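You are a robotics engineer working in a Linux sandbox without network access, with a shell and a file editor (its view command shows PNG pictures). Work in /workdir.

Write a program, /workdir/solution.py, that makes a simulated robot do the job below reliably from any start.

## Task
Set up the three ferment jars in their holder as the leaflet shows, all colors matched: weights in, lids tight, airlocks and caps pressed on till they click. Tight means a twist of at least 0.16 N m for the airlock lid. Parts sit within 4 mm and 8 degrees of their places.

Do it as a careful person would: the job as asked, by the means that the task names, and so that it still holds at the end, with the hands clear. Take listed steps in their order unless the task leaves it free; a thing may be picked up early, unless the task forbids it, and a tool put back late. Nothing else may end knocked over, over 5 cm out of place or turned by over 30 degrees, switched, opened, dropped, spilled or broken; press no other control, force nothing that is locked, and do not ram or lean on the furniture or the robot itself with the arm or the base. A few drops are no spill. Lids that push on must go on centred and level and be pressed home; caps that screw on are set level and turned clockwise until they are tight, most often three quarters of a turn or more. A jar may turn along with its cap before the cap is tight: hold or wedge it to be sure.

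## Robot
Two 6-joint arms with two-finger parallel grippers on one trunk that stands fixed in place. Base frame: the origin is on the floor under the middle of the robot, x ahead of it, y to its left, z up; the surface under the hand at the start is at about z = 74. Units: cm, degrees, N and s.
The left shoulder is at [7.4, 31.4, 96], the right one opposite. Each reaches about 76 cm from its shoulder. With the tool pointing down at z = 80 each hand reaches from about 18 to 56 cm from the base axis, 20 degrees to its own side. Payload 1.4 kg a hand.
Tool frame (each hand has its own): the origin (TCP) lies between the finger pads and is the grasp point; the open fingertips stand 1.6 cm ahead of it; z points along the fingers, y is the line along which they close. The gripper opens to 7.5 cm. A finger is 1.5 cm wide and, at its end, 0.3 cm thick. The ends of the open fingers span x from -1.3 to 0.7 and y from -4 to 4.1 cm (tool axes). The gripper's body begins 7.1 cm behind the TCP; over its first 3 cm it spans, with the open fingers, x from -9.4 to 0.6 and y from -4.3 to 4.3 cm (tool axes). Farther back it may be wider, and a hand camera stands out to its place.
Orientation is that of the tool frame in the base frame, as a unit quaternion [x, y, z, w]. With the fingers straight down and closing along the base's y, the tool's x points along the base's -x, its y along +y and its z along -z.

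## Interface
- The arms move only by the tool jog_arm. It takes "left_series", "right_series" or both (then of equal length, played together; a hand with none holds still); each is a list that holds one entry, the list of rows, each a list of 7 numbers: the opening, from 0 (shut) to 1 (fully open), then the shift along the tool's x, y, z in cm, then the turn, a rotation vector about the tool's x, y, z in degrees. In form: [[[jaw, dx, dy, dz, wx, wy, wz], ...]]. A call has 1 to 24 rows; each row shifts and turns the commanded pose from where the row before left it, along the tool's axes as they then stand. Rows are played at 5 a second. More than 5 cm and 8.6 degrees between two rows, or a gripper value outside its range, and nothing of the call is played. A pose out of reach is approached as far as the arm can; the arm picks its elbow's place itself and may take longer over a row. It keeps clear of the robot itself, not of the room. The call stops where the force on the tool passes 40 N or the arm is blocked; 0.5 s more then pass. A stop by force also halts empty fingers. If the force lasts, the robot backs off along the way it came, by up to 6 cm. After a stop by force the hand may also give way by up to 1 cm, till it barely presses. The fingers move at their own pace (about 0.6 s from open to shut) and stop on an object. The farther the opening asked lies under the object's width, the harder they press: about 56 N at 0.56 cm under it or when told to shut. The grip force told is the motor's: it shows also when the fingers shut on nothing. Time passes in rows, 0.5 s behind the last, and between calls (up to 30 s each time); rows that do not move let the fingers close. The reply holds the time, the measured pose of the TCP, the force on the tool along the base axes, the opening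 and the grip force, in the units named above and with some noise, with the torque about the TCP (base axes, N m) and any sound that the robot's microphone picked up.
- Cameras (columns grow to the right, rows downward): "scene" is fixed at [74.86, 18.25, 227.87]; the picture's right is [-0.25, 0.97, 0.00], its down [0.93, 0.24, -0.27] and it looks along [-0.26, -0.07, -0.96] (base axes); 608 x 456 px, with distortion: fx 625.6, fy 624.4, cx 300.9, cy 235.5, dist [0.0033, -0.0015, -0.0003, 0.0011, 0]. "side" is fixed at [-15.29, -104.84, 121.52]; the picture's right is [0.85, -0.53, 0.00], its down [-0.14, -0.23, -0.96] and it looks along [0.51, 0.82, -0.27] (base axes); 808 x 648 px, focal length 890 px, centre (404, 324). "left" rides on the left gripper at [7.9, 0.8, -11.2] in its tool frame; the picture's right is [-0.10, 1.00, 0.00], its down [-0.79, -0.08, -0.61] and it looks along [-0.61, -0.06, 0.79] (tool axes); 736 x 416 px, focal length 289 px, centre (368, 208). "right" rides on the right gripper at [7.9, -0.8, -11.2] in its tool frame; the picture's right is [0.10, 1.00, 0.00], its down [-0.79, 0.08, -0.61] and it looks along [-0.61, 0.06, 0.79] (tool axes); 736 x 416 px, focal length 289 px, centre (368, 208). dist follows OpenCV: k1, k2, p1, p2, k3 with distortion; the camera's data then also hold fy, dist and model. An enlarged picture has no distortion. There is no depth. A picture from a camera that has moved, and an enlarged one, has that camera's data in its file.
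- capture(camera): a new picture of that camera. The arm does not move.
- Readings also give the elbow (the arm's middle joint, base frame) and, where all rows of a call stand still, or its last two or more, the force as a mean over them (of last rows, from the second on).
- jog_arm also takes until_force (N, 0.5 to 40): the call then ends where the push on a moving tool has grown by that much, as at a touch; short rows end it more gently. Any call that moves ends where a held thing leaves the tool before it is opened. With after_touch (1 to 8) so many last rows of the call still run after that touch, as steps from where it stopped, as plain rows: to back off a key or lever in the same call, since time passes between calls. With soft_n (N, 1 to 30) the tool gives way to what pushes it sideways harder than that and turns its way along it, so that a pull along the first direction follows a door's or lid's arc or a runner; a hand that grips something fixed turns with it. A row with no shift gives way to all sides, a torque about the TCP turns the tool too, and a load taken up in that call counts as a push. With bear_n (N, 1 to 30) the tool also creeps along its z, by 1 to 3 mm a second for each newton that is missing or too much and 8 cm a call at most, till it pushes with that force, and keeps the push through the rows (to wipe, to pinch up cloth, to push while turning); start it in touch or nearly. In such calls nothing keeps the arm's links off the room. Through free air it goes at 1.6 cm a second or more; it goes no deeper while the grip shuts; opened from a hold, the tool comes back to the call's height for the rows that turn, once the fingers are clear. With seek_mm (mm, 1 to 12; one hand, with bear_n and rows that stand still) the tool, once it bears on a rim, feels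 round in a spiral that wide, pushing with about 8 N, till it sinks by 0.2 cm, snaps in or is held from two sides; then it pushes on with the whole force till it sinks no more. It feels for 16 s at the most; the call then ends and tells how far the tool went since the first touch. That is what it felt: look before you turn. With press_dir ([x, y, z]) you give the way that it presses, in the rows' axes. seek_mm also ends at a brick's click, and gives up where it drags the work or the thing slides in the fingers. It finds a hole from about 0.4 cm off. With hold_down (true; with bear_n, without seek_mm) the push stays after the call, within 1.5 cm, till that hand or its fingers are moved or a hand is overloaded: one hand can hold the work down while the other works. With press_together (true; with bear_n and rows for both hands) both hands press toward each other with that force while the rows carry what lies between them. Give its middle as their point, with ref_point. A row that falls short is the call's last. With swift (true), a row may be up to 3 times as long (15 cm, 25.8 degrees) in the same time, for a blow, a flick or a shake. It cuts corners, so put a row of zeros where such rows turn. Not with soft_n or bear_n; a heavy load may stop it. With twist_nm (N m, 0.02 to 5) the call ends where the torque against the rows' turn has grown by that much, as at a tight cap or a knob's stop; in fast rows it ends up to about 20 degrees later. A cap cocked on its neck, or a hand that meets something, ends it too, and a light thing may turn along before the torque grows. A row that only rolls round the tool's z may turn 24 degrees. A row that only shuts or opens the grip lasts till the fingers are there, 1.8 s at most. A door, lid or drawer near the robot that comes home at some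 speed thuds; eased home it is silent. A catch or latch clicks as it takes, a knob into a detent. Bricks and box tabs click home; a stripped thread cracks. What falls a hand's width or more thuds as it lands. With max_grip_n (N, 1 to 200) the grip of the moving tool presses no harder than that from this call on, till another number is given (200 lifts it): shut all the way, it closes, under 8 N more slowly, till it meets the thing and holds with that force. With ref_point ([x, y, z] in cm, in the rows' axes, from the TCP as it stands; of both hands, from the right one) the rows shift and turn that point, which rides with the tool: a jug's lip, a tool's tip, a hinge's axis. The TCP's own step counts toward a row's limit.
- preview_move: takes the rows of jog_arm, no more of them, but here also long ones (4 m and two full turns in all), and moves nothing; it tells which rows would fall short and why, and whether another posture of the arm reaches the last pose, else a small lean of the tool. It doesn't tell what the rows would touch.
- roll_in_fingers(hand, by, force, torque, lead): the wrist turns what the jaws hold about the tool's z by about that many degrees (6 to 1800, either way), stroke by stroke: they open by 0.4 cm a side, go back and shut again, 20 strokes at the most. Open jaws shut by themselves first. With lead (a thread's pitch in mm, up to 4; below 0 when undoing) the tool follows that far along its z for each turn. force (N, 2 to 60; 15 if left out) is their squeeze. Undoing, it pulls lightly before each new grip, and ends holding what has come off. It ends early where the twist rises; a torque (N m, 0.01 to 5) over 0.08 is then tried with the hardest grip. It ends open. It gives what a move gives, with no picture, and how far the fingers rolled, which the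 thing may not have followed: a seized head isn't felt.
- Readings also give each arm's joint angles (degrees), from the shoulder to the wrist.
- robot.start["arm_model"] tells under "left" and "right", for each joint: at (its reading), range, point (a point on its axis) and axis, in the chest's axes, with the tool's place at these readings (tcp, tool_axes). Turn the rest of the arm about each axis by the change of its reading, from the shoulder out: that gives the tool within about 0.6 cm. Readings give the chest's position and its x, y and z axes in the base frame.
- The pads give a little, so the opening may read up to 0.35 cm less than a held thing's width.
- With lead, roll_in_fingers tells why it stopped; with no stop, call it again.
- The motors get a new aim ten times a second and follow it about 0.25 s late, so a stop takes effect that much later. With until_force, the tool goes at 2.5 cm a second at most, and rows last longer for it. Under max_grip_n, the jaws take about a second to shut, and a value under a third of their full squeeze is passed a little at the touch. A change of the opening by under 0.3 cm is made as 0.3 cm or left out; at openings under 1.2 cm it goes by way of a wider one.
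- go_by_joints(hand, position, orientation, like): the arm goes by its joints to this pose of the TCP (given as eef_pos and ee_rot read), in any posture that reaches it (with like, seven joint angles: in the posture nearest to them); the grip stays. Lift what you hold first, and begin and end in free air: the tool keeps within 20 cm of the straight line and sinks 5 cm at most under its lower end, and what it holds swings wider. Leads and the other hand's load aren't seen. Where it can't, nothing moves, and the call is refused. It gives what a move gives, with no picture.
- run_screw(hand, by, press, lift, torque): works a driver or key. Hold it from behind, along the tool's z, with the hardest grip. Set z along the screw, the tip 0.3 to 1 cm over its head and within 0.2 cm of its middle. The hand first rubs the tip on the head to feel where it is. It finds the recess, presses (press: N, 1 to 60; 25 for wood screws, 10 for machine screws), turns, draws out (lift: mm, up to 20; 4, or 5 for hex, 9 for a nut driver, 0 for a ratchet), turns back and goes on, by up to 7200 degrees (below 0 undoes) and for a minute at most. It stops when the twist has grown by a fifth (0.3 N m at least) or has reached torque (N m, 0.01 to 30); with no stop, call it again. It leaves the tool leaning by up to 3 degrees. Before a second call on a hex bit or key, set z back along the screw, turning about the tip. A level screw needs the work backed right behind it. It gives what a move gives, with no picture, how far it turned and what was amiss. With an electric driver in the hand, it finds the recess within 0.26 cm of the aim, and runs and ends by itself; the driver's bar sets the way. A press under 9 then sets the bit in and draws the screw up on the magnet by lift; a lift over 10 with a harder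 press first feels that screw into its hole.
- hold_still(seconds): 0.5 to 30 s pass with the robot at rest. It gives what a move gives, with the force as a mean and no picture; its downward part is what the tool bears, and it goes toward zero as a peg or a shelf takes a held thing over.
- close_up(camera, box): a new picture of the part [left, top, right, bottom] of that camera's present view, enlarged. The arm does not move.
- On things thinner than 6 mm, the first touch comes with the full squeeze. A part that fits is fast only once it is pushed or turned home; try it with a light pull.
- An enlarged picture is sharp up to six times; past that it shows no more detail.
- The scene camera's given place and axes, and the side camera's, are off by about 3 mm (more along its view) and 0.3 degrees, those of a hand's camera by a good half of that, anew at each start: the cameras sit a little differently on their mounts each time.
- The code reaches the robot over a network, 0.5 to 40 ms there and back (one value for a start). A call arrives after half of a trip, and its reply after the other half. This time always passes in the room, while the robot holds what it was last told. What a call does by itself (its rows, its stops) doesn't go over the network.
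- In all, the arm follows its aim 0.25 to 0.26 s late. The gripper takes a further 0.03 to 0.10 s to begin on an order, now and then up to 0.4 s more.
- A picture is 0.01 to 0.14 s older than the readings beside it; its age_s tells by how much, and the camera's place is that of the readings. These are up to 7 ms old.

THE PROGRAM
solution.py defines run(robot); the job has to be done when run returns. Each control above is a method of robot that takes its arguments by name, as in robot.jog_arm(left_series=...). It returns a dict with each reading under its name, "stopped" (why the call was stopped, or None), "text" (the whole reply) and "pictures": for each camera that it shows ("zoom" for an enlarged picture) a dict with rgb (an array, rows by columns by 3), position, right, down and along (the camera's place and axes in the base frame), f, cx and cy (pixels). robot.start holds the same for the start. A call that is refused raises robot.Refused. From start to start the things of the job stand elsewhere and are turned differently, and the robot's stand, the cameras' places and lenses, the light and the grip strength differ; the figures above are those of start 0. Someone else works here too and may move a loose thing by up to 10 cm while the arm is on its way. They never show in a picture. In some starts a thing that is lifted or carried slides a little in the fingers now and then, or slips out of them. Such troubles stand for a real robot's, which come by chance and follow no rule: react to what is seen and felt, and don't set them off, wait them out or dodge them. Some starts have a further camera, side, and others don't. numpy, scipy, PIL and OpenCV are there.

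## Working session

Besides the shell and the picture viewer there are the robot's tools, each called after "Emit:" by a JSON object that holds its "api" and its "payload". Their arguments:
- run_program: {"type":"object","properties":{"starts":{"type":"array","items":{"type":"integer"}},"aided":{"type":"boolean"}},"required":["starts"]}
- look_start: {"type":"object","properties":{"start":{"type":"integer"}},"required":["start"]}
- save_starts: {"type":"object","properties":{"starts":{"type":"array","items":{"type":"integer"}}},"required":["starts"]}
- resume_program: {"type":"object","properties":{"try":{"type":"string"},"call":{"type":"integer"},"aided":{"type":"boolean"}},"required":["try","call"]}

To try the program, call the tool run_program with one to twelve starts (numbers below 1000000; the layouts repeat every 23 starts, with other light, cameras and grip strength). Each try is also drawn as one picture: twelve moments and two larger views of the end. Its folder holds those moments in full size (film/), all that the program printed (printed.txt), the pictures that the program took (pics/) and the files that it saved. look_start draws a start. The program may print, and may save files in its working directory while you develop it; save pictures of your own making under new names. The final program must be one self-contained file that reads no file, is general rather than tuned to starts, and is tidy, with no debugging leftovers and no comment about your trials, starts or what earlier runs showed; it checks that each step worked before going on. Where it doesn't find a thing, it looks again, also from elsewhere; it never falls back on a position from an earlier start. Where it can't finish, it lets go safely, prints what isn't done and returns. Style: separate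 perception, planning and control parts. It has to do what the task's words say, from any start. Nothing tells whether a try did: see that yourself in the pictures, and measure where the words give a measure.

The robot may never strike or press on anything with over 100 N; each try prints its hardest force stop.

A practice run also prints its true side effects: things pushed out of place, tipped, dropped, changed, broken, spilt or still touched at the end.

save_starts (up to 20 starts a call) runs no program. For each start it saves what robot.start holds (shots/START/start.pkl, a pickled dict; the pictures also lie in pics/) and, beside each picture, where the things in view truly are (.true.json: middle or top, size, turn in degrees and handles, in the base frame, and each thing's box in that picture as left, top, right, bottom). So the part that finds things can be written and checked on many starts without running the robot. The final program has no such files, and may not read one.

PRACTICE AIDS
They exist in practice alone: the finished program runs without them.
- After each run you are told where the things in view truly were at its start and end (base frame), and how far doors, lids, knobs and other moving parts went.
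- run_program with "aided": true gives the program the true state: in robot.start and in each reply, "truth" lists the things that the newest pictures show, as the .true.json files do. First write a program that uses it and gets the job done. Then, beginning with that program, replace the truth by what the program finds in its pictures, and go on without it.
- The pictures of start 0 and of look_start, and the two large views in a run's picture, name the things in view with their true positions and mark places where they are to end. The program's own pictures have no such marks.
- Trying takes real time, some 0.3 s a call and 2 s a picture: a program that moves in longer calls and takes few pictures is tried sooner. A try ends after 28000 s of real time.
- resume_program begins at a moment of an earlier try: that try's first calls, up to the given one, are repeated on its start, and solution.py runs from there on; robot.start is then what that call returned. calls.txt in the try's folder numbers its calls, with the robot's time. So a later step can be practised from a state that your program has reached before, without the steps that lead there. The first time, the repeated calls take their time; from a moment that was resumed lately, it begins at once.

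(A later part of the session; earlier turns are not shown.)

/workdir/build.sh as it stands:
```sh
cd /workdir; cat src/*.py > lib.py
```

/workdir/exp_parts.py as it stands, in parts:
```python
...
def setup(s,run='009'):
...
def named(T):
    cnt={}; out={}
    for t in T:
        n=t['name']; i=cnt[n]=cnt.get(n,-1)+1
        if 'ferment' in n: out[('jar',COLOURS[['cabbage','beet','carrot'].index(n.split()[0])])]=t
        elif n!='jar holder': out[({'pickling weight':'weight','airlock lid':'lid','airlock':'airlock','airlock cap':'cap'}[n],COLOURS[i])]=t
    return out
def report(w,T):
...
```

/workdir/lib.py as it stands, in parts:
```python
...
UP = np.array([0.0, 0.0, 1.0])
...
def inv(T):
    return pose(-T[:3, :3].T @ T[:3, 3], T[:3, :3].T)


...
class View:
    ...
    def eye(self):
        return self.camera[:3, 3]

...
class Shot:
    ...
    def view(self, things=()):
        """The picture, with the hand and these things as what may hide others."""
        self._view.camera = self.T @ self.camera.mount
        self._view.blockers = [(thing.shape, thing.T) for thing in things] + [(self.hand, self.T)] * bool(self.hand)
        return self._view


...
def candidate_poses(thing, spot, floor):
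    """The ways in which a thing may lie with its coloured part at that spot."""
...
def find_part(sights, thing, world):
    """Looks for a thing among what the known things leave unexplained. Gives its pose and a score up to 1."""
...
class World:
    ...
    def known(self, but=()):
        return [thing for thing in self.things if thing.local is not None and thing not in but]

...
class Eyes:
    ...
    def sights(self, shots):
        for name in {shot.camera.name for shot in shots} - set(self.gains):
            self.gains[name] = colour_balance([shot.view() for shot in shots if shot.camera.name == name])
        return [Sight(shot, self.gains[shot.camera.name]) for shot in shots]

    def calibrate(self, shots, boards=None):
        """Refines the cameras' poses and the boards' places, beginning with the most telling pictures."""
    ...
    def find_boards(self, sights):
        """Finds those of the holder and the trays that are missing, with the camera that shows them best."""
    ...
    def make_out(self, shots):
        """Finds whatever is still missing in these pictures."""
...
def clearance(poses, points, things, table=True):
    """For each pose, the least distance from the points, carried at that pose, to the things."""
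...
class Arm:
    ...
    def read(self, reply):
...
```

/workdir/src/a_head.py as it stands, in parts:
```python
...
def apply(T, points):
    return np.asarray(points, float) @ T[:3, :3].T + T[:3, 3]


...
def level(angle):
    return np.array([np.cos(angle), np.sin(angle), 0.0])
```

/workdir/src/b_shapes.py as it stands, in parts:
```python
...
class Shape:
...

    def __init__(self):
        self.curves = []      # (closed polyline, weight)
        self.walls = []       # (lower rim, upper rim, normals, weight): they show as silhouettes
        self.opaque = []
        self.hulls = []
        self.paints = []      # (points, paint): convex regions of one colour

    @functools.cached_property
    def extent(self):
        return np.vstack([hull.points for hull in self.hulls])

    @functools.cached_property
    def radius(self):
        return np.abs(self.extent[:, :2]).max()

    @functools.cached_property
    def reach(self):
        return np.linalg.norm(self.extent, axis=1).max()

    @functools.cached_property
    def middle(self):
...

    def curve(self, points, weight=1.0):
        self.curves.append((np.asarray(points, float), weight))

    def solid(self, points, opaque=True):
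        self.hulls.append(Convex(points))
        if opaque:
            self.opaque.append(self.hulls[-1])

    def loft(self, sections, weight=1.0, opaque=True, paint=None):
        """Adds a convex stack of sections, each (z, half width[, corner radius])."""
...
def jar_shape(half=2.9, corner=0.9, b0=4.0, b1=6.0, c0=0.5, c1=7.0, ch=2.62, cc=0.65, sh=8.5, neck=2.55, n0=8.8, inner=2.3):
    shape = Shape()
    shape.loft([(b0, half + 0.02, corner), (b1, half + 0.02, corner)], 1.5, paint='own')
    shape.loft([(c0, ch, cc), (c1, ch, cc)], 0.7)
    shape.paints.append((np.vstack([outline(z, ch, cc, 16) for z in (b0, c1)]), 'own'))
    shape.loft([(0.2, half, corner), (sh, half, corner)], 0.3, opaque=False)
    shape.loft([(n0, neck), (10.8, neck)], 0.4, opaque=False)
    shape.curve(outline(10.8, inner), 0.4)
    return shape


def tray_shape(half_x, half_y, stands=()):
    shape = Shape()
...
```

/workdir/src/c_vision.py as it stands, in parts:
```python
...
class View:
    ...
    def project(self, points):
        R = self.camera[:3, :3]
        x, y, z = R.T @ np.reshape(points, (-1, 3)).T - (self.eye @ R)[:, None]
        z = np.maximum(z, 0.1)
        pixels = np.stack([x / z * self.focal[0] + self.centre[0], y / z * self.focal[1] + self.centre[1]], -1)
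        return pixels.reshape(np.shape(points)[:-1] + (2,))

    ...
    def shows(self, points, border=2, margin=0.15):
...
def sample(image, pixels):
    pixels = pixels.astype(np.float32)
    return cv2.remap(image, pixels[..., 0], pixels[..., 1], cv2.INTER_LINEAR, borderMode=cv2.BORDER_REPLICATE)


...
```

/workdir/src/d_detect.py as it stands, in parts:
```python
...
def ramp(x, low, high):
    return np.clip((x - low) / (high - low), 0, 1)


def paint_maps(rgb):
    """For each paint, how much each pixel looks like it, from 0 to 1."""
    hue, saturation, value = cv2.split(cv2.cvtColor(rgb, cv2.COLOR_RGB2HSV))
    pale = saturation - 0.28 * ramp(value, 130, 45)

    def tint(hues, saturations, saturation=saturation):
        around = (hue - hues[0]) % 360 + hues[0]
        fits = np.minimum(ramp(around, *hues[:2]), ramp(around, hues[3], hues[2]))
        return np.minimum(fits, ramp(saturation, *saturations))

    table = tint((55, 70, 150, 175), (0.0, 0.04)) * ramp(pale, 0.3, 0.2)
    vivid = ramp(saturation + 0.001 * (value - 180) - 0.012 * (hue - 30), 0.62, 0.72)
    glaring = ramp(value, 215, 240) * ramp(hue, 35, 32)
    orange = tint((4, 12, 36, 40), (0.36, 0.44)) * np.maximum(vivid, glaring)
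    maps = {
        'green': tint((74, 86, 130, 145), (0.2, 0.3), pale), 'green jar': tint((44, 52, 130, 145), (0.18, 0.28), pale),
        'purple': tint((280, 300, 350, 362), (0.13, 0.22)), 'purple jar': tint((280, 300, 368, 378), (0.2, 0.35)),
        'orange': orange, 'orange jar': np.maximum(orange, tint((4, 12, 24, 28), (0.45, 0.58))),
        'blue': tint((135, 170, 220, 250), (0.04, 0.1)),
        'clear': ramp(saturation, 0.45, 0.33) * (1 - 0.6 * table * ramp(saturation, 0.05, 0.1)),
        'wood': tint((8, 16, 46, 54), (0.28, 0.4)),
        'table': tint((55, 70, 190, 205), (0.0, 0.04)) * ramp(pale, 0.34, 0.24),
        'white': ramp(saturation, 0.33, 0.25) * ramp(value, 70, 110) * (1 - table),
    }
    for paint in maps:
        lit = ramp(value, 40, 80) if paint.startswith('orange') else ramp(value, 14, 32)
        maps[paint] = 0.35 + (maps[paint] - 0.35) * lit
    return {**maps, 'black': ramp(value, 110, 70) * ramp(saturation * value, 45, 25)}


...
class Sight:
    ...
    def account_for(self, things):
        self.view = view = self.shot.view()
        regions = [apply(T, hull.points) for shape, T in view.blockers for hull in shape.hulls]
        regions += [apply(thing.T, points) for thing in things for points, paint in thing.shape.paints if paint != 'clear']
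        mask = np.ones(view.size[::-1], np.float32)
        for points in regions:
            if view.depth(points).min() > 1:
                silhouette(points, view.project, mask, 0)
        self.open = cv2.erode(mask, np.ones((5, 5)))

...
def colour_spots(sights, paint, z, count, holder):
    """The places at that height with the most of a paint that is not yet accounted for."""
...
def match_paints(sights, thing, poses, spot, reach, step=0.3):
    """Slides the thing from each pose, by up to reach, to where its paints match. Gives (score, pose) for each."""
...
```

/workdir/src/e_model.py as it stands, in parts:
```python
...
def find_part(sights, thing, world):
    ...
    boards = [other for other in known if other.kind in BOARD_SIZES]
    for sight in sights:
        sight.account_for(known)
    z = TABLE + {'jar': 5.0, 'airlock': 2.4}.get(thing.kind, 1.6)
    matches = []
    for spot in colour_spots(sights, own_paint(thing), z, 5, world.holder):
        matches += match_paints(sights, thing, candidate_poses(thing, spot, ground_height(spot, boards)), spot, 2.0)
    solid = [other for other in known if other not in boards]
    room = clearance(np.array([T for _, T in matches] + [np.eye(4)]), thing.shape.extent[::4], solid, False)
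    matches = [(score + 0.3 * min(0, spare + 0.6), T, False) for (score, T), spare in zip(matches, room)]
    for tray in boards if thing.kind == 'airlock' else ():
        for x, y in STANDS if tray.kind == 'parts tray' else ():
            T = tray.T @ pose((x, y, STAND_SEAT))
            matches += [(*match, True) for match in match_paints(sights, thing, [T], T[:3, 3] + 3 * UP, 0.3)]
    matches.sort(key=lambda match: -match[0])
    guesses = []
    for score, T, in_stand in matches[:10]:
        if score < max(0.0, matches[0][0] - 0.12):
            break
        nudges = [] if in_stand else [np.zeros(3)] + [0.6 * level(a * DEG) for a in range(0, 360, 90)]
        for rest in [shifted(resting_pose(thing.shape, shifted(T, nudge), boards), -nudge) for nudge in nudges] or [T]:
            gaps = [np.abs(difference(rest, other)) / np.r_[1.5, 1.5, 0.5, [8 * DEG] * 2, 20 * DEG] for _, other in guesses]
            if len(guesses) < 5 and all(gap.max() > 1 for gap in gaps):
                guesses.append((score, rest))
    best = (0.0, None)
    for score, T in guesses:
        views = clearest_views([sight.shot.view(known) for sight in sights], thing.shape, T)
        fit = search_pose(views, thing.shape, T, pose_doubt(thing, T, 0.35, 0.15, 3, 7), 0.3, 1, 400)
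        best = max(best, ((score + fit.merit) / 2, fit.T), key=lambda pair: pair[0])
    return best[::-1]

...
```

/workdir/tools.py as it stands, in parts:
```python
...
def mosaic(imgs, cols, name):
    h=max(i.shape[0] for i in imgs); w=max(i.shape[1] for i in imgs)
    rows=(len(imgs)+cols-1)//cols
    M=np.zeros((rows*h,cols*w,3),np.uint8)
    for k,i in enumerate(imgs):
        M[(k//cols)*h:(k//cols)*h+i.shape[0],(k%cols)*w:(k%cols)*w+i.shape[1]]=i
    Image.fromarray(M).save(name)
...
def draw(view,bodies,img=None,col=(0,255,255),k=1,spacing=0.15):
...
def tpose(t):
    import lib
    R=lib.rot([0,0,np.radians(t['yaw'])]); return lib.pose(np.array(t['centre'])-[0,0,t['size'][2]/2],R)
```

View /workdir/tmp/a.png

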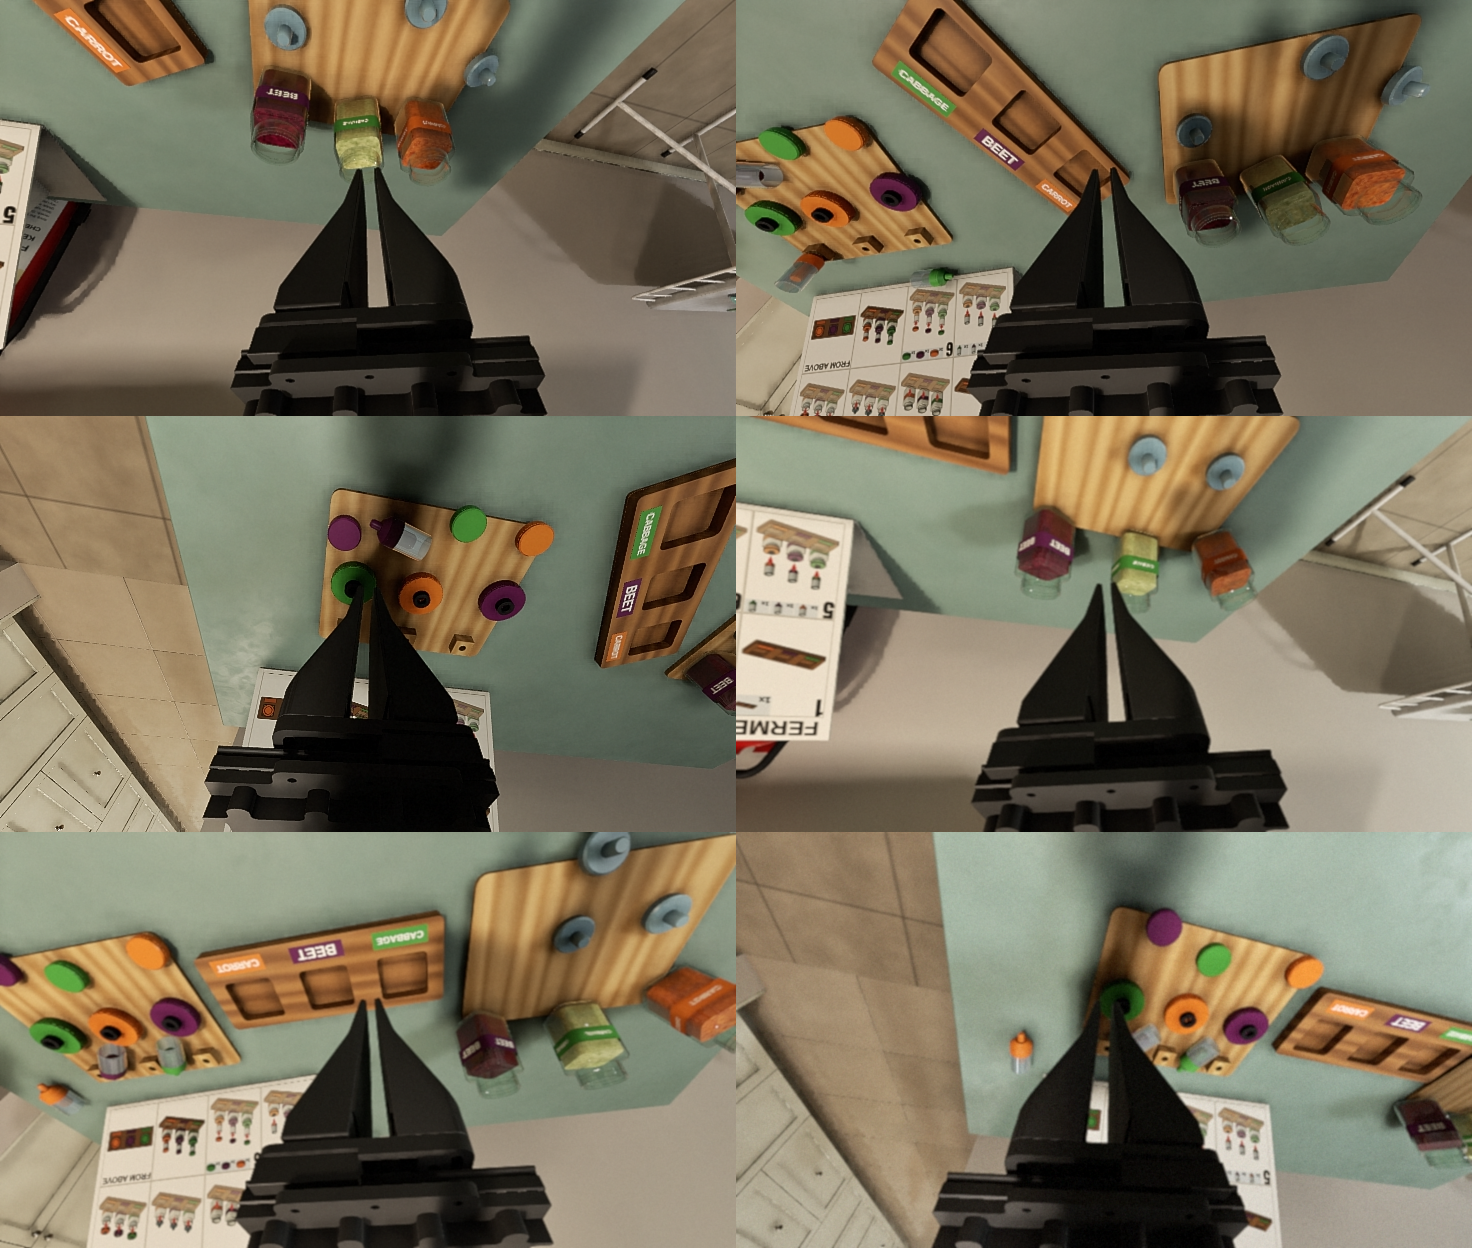

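```bash
cd /workdir && cat > exp_w.py <<'E'
from exp_parts import *
for s in (24,23,25,27,29,33):
    w,eyes,shots,T=setup(s); S=eyes.sights(shots); eyes.find_boards(S); eyes.calibrate(shots)
    W=w.holder.T@inv(tpose(T[0]))
    print(s)
    for k,t in named(T).items():
        if k[0]!='weight': continue
        c=apply(W,t['centre'])+(0,0,-.35); P=c+1.4*np.array([level(a) for a in np.arange(0,6.3,.5)])
        o=[]
        for sh in shots:
            v=sh.view()
            if v.shows(P).all():
                col=np.median(sample(v.rgb,v.project(P)[None])[0],0)*eyes.gains[sh.camera.name]; o.append('%s %.2f %.2f %3d'%(sh.camera.name[0],col[0]/col[1],col[2]/col[1],col[1]))
        print('   ',' | '.join(o))
    if s==24: mosaic([shots[i].view().rgb[:416] for i in (2,3,4,5)],2,'tmp/a.png')
E
python3 exp_w.py
```

```text
24
    s 0.85 1.00 147 | l 0.87 1.01 144 | l 0.85 1.03 115 | r 0.89 1.00 152
    s 0.80 1.03  60 | l 0.87 1.01 151 | l 0.84 1.01 140 | r 0.88 0.97  62
    s 0.82 1.05  55 | s 0.84 1.05  53 | l 0.87 1.02 145 | l 0.87 1.07  53 | r 0.91 0.84  60 | r 0.89 0.93  59
23
    s 0.85 1.05  88 | l 0.86 1.03 109 | l 0.89 1.00 108 | r 0.97 0.96  41
    s 0.83 1.05  55 | l 0.83 1.04  78 | r 0.87 1.07  66
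    s 0.82 1.10  40 | s 0.79 1.07  44 | l 0.86 1.05 132 | l 0.79 1.08  43 | r 0.89 1.04  82
25
    s 0.86 1.03 138 | l 0.86 1.03 168 | l 0.88 1.05  54 | r 0.91 1.00 152
    s 0.87 1.02 143 | s 0.87 1.03 143 | l 0.88 1.02 173 | l 0.86 1.02 147 | r 0.90 0.94 151 | r 0.90 1.01 149
    s 0.87 1.02 147 | s 0.87 1.02 143 | l 0.87 1.02 177 | r 0.90 1.00 153 | r 0.89 1.01 150
27
    s 0.85 1.02 140 | l 0.86 1.02 172 | l 0.82 1.05  93 | r 0.89 1.02 149
    s 0.86 1.02 144 | l 0.87 0.99 175 | l 0.86 1.02 131 | r 0.88 1.02 151
    s 0.86 0.99 151 | s 0.86 1.00 151 | l 0.86 1.01 178 | l 0.83 1.03 130 | r 0.88 0.99 139 | r 0.88 1.00 158
29
    s 0.84 1.02 158 | l 0.87 1.02 156 | l 0.84 1.08  88 | r 0.89 1.01 128
    s 0.85 1.01 162 | s 0.85 1.01 161 | l 0.86 1.02 158 | l 0.83 1.05 123 | r 0.89 1.02 131
    s 0.87 1.01 162 | s 0.86 1.00 165 | l 0.86 1.01 159 | l 0.86 1.01 144 | r 0.90 1.00 141 | r 0.89 1.00 124
33
    s 0.82 1.07 106 | s 0.82 1.07 108 | l 0.87 1.03 136 | r 0.87 1.03  92
    s 0.83 1.05 108 | s 0.83 1.05 114 | l 0.88 1.02 134 | r 0.87 1.04  94
    s 0.80 1.07  88 | s 0.78 1.06  89 | l 0.88 1.03 135 | r 0.89 1.00 114 | r 0.89 1.01 117
```

View /workdir/tmp/a.png

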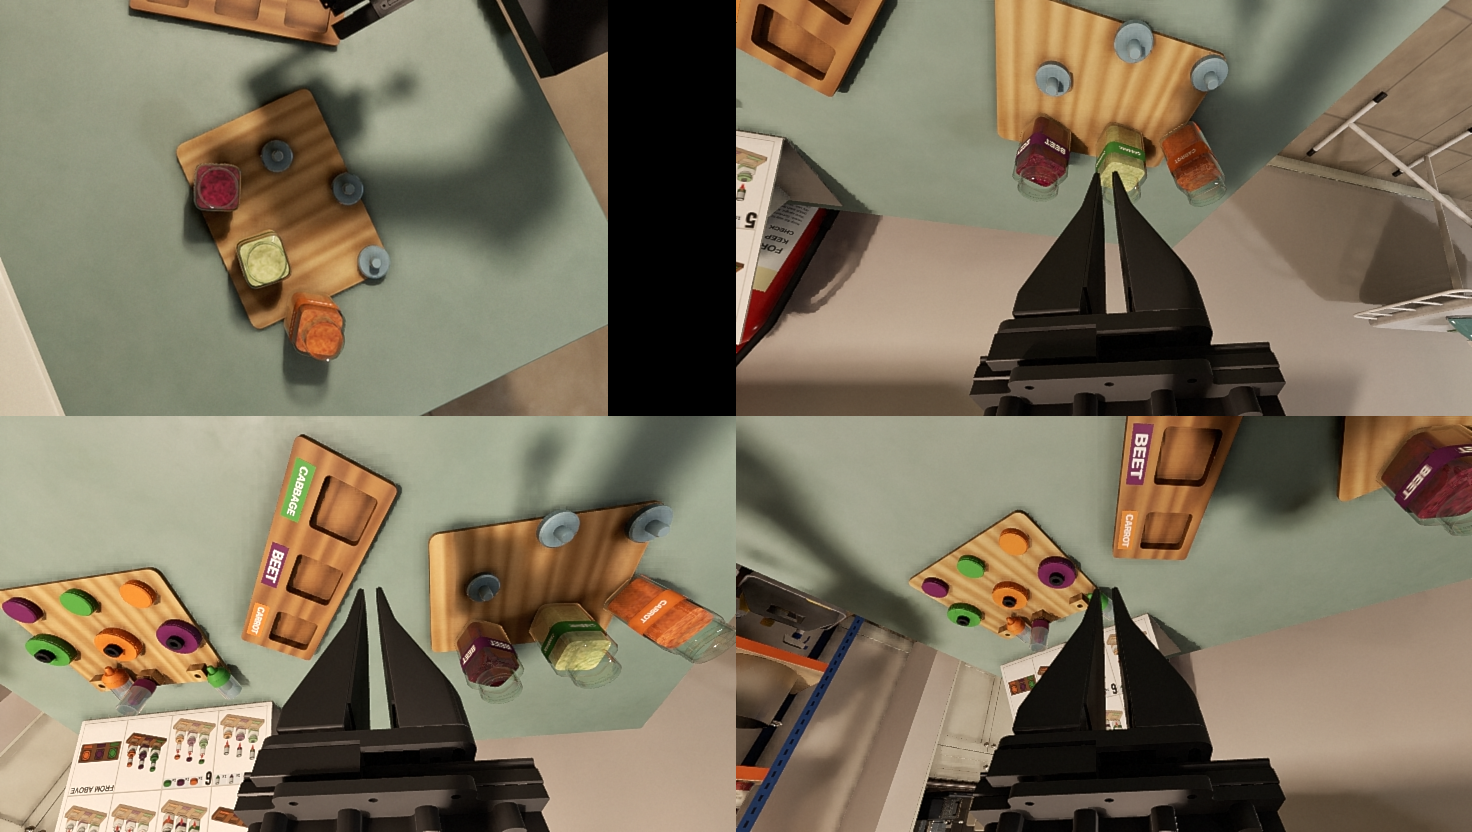

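```bash
cd /workdir && python3 - <<'E'
import re
p='src/d_detect.py'; s=open(p).read()
s=s.replace("""        'blue': tint((135, 170, 220, 250), (0.04, 0.1)),""","""        'blue': tint((135, 165, 220, 250), (0.03, 0.07)) * ramp(rgb @ np.float32([0.8, 0, 1]) / (rgb[..., 1] + 0.1), 1.655, 1.695),""")
open(p,'w').write(s)
E
sh build.sh; cat > exp_w.py <<'E'
from exp_parts import *
ims=[]
for s in (24,23,29):
    w,eyes,shots,T=setup(s); S=eyes.sights(shots)
    for i in (2,3,4):
        im=shots[i].view().rgb[:416].copy(); m=S[i].paints['blue'][:416]; im[...,0]=np.maximum(im[...,0],(m*255).astype('u1')*(m>.4)); ims.append(cv2.resize(im,None,fx=.7,fy=.7))
mosaic(ims,3,'tmp/b.png')
E
python3 exp_w.py; python3 exp_parts.py 24 23 & python3 exp_parts.py 29 33; wait
```

```text
24 [-0.23 -0.61  0.02] [array([ 53.69, -17.06]), array([53.8 , 43.65])] [19.91 -3.82] t=24.9
   j0.50 j0.42 j0.50 w0.30 w0.24 weight NONE 0.03 l0.54 l0.59 l0.54 a0.50 a0.48 a0.54 c0.52 c0.53 c0.64
23 [-0.57 -0.13 -0.08] [array([ 48.36, -16.46]), array([48.33, 44.19])] [20.44 -0.39] t=26.6
   j0.29 j0.41 j0.48 w0.37 w0.30 w0.28 l0.55 l0.55 l0.48 a0.51 a0.47 a0.32 c0.57 c0.58 c0.60
29 [-0.23 -0.55  0.33] [array([ 53.21, -16.66]), array([53.67, 43.76])] [ 18.71 -13.59] t=23.6
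   j0.45 j0.47 j0.43 w0.31 w0.30 w0.28 l0.52 l0.57 l0.55 a0.49 a0.54(purple 0.6/-5/1) a0.44 c0.53 c0.57 c0.60
33 [-0.01 -0.08  0.27] [array([ 48.91, -31.56]), array([48.63, 30.09])] [-18.83   9.51] t=26.6
   j0.49 j0.45 j0.47(orange 0.3/-9/-1) w0.39 w0.34 w0.34 l0.55 l0.52 l0.55 a0.45 a0.61 a0.53 c0.57 c0.60 c0.54
```

View /workdir/tmp/b.png

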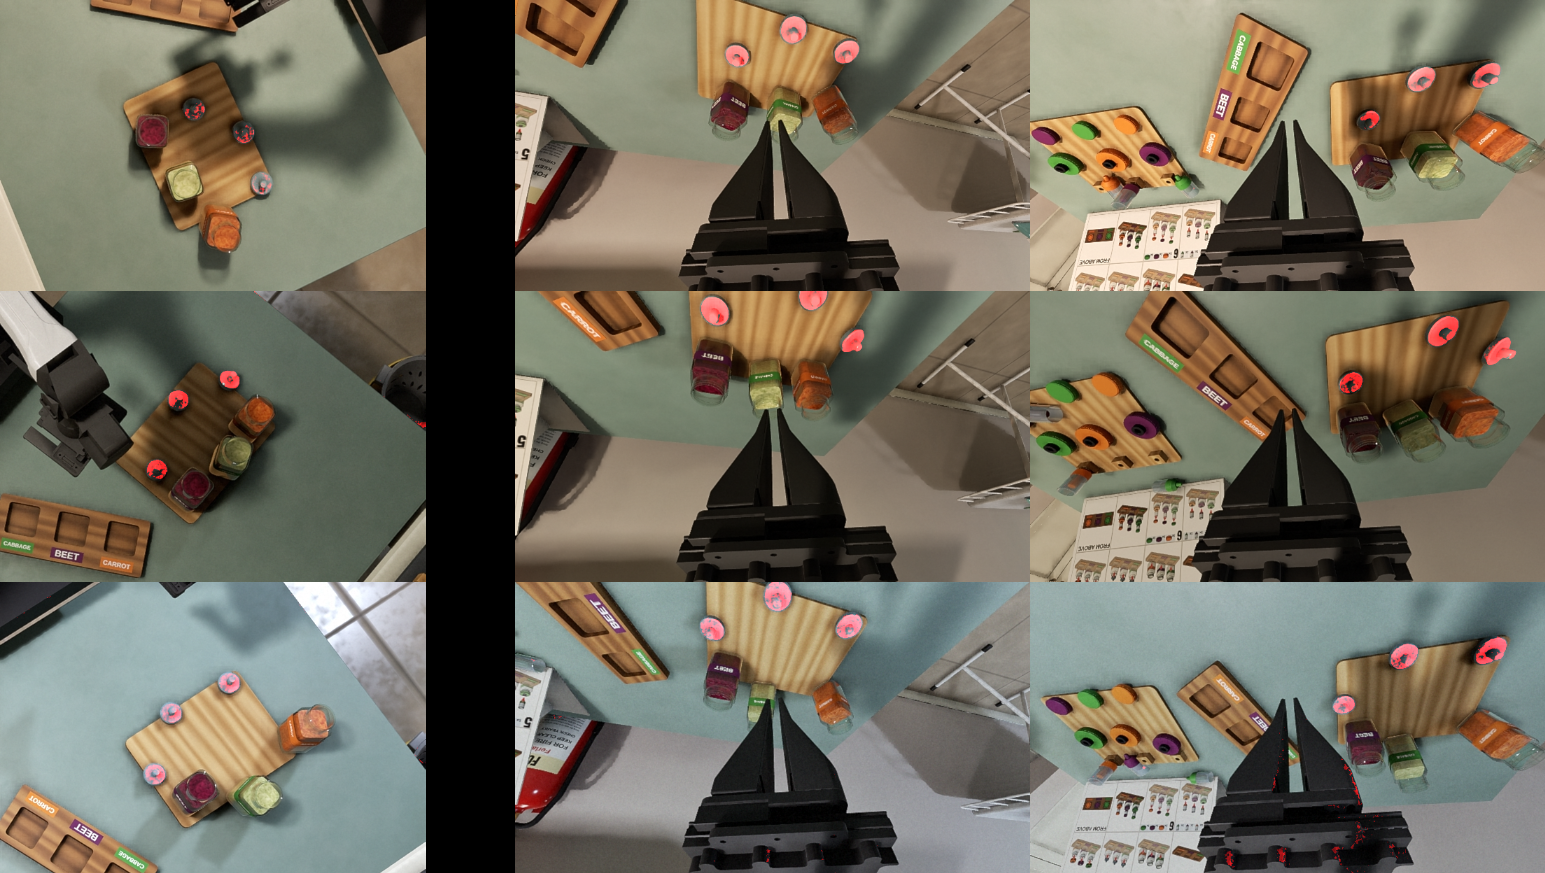

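```bash
cd /workdir && sed -i 's/1.655, 1.695/1.63, 1.675/' src/d_detect.py && sh build.sh && cat > exp_w.py <<'E'
from exp_parts import *
w,eyes,shots,T=setup(24); eyes.make_out(shots)
print([x.T[:3,3] for x in w.parts['weight'] if x.T is not None],[(t['centre'],t['tilt']) for k,t in named(T).items() if k[0]=='weight'])
S=eyes.sights(shots); th=w.parts['weight'][2]
print(find_part(S,th,w))
sp=colour_spots(S,'blue',75.6,5,w.holder); print(sp)
for s in S:
    print(s.shot.camera.name,match_paints([s],th,candidate_poses(th,sp[0],74.8),sp[0],2.0)[0][0])
mosaic([draw(x.view(),[(m.shape,m.T) for m in w.known()])[:416] for x in (shots[2],shots[3],shots[4],shots[8])],2,'tmp/a.png')
E
python3 exp_w.py
```

```text
[array([45.94, 55.03, 74.82]), array([45.03, 45.2 , 74.83])] [([46.1, 55.8, 76.2], 0), ([45.2, 45.9, 76.2], 0), ([51.9, 38.2, 76.2], 0)]
(array([[ 1.  ,  0.  ,  0.01, 26.59],
       [ 0.  ,  1.  , -0.04, 52.32],
       [-0.01,  0.04,  1.  , 73.72],
       [ 0.  ,  0.  ,  0.  ,  1.  ]]), np.float64(0.03961044706680752))
[array([51.5, 38. , 75.6]), array([25. , 49. , 75.6]), array([66. , -4. , 75.6]), array([26.5, 52. , 75.6]), array([ 43.5, -48. ,  75.6])]
scene 0.0
scene 0.0
scene 0.0
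left 0.27440424794468293
left -0.14145263552860174
left 0.0
right 0.0
right -0.009646930390582219
right -0.399437087187095
```

View /workdir/tmp/a.png

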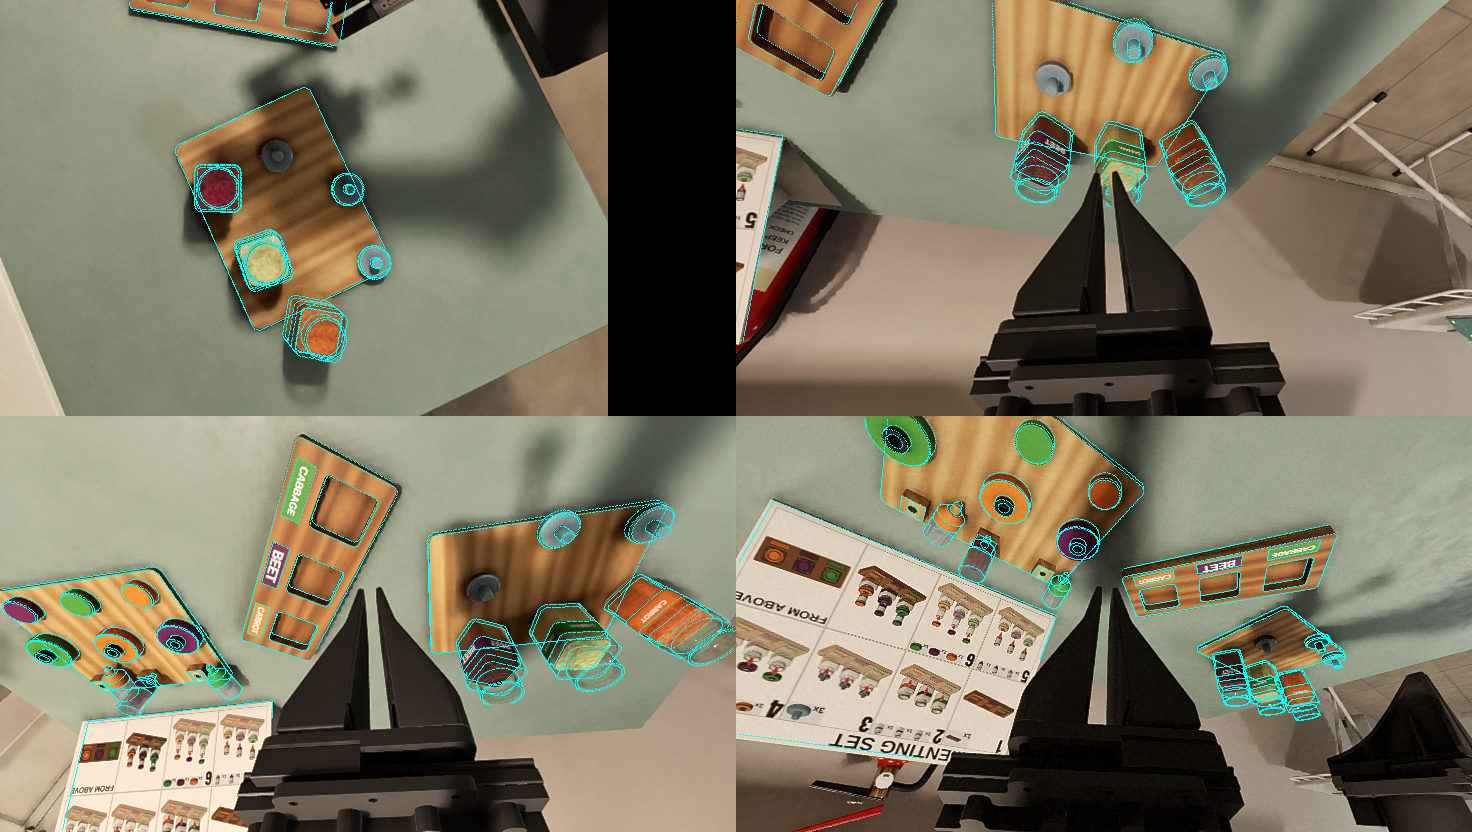

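```bash
cd /workdir && python3 - <<'E'
p='src/d_detect.py'; s=open(p).read()
s=s.replace("""        'blue': tint((135, 165, 220, 250), (0.03, 0.07)) * ramp(rgb @ np.float32([0.8, 0, 1]) / (rgb[..., 1] + 0.1), 1.63, 1.675),""",
"""        'blue': np.maximum(tint((135, 165, 220, 250), (0.03, 0.07)) * bluish, 0.45 * ramp(pale, 0.06, 0.0)),""")
s=s.replace("""    maps = {
        'green':""","""    bluish = ramp((0.8 * rgb[..., 0] + rgb[..., 2]) / (rgb[..., 1] + 0.1), 1.62, 1.665)
    maps = {
        'green':""")
open(p,'w').write(s)
p='src/e_model.py'; s=open(p).read()
s=s.replace("max(0.0, matches[0][0] - 0.12)","max(-0.2, matches[0][0] - 0.12)")
open(p,'w').write(s)
E
sh build.sh; cat > exp_cache.py <<'E'
from exp_parts import *
for s in map(int,sys.argv[1:]):
    w,eyes,shots,T=setup(s); eyes.make_out(shots); print(s,report(w,T))
    pickle.dump([t.T for t in w.things],open(f'tmp/world{s}.pkl','wb'))
E
python3 exp_cache.py 23 24 25 27 & python3 exp_cache.py 28 29 32 33; wait
```

```text
23 j0.29 j0.41 j0.48 w0.48 w0.42 w0.39 l0.55 l0.55 l0.48 a0.51 a0.47 a0.32 c0.57 c0.58 c0.60
24 j0.50 j0.42 j0.50 w0.42 w0.42 w0.32 l0.54 l0.59 l0.54 a0.50 a0.48 a0.54 c0.52 c0.53 c0.64
25 j0.50 j0.48 j0.54 w0.40 w0.38 w0.38 l0.51 l0.50 l0.55 a0.45 a0.57 a0.44(orange 0.7/4/-4) c0.54 c0.50 c0.63
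27 j0.50 j0.42 j0.49 w0.48 w0.44 w0.42 l0.51 l0.55 l0.52 a0.53 a0.57 a0.62 c0.57 c0.52 c0.28(orange 65.8/21/0)
28 j0.53 j0.35 j0.37 w0.39 w0.38 w0.36 l0.55 l0.56 l0.53 a0.43 a0.56(purple 0.2/-6/-1) a0.49 c0.55 c0.56 c0.50
29 j0.45 j0.47 j0.43 w0.44 w0.43 w0.39 l0.52 l0.57 l0.55 a0.49 a0.54(purple 0.6/-5/1) a0.44 c0.53 c0.57 c0.60
32 j0.46 j0.41 j0.46 w0.45 w0.45 w0.44 l0.44 l0.60 l0.40 a0.48 a0.53 a0.35 c0.51 c0.49 c0.63
33 j0.49 j0.45 j0.47(orange 0.3/-9/-1) w0.48 w0.48 w0.47 l0.55 l0.52 l0.55 a0.45 a0.61 a0.53 c0.57 c0.60 c0.54
```

```bash
cd /workdir && cat > exp_w.py <<'E'
from exp_parts import *
w,eyes,shots,T=setup(27); eyes.make_out(shots)
S=eyes.sights(shots); th=w.parts['cap'][2]; print(th.T[:3,3],named(T)[('cap','orange')])
print(find_part(S,th,w)[1])
sp=colour_spots(S,'orange',75.6,5,w.holder); print(sp)
for p in sp[:3]+[np.array(named(T)[('cap','orange')]['centre'])]:
    print(p,[round(float(match_paints([s],th,candidate_poses(th,p,74.8),p,2.0)[0][0]),2) for s in S],match_paints(S,th,candidate_poses(th,p,74.8),p,2.0)[0][0])
mosaic([draw(x.view(),[(m.shape,m.T) for m in w.known()])[:416] for x in (shots[0],shots[3],shots[7],shots[8])],2,'tmp/a.png')
E
python3 exp_w.py
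```

```text
[55.7  56.96 74.73] {'name': 'airlock cap', 'centre': [44.8, -7.6, 75.5], 'size': [3.9, 3.9, 1.4], 'yaw': 138.0, 'tilt': 0, 'foot_top_z': [74.8, 76.1]}
0.2757164477026841
[array([54.5, 55.5, 75.6]), array([44.5, -7.5, 75.6]), array([57. , 53.5, 75.6]), array([54.5, 59. , 75.6]), array([59.5, 33. , 75.6])]
[54.5 55.5 75.6] [0.0, 0.0, 0.01, 0.52, 0.55, 0.0, 0.0, 0.0, 0.28] 0.5974836076118688
[44.5 -7.5 75.6] [0.0, 0.0, 0.0, 0.0, 0.48, 0.5, 0.0, 0.61, 0.64] 0.4169289306315337
[57.  53.5 75.6] [0.0, 0.0, 0.0, 0.48, 0.43, 0.0, 0.0, 0.0, 0.11] 0.4911671163939895
[44.8 -7.6 75.5] [0.0, 0.0, 0.0, 0.0, 0.48, 0.48, 0.0, 0.65, 0.65] 0.4166790271605824
```

View /workdir/tmp/a.png

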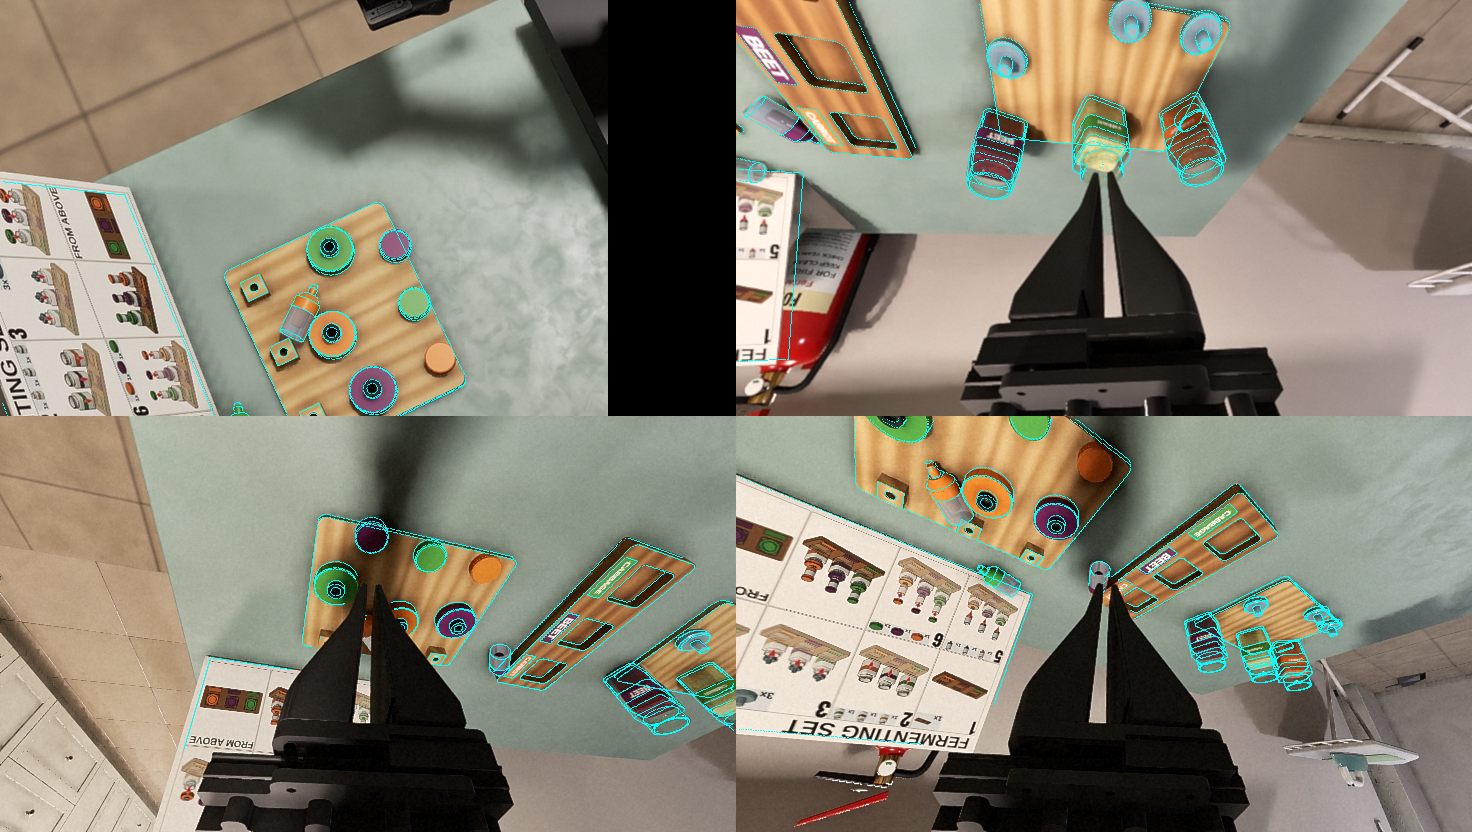

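```bash
cd /workdir && python3 - <<'E'
p='src/d_detect.py'; s=open(p).read()
s=s.replace("""        regions += [apply(thing.T, points) for thing in things for points, paint in thing.shape.paints if paint != 'clear']
""","""        regions += [apply(thing.T, points) for thing in things for points in thing.shape.covers]
""")
open(p,'w').write(s)
p='src/b_shapes.py'; s=open(p).read()
s=s.replace("""    def curve(self, points""","""    @functools.cached_property
    def covers(self):
        \"\"\"The convex regions whose colours could be taken for those of another thing.\"\"\"
        return [hull.points for hull in self.opaque] if self.walls else [points for points, _ in self.paints]

    def curve(self, points""")
s=s.replace("""    shape.loft([(n0, neck), (10.8, neck)], 0.4, opaque=False)
""","""    shape.loft([(n0, neck), (10.8, neck)], 0.4, opaque=False)
    shape.hulls.pop()
    for k in range(8):
        angles = (k + np.array([0, 0.5, 1])) * np.pi / 4
        shape.solid([r * level(a) + z * UP for r in (inner + 0.1, neck) for a in angles for z in (sh, 10.8)], False)
""")
open(p,'w').write(s)
p='src/e_model.py'; s=open(p).read()
s=s.replace("""    room = clearance(np.array([T for _, T in matches] + [np.eye(4)]), thing.shape.extent[::4], solid, False)
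""","""    points = np.vstack([thing.shape.extent[::4], thing.shape.middle])
    room = clearance(np.array([T for _, T in matches] + [np.eye(4)]), points, solid, False)
""")
s=s.replace("""            if len(guesses) < 5 and all(gap.max() > 1 for gap in gaps):""","""            if all(gap.max() > 1 for gap in gaps) and sum(gap[:2].max() < 3 for gap in gaps) < 4:""")
open(p,'w').write(s)
E
sh build.sh; python3 exp_cache.py 23 24 25 27 & python3 exp_cache.py 28 29 32 33; wait
```

```text
23 j0.27 j0.41 j0.48 w0.48 w0.42 w0.39 l0.55 l0.55 l0.48 a0.51 a0.47 a0.32 c0.57 c0.58 c0.60
24 j0.50 j0.42 j0.50 w0.42 w0.42 w0.32 l0.54 l0.59 l0.54 a0.50 a0.48 a0.54 c0.52 c0.53 c0.64
25 j0.50 j0.47 j0.54 w0.40 w0.38 w0.38 l0.51 l0.50 l0.55 a0.45 a0.57 a0.44(orange 0.7/4/-4) c0.54 c0.50 c0.63
27 j0.50 j0.42 j0.49 w0.48 w0.44 w0.42 l0.51 l0.55 l0.52 a0.53 a0.57 a0.62 c0.57 c0.52 c0.52
28 j0.53 j0.36 j0.37 w0.39 w0.38 w0.36 l0.55 l0.56 l0.53 a0.43 a0.56(purple 0.2/-6/-1) a0.49 c0.55 c0.56 c0.50
29 j0.45 j0.46 j0.43 w0.44 w0.43 w0.39 l0.52 l0.57 l0.55 a0.49 a0.54(purple 0.6/-5/1) a0.44 c0.53 c0.57 c0.60
32 j0.46 j0.41 j0.46 w0.45 w0.45 w0.44 l0.44 l0.60 l0.40 a0.48 a0.53 a0.35 c0.51 c0.49 c0.63
33 j0.49 j0.45 j0.47(orange 0.3/-9/-1) w0.48 w0.48 w0.47 l0.55 l0.52 l0.55 a0.45 a0.61 a0.53 c0.57 c0.60 c0.54
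```

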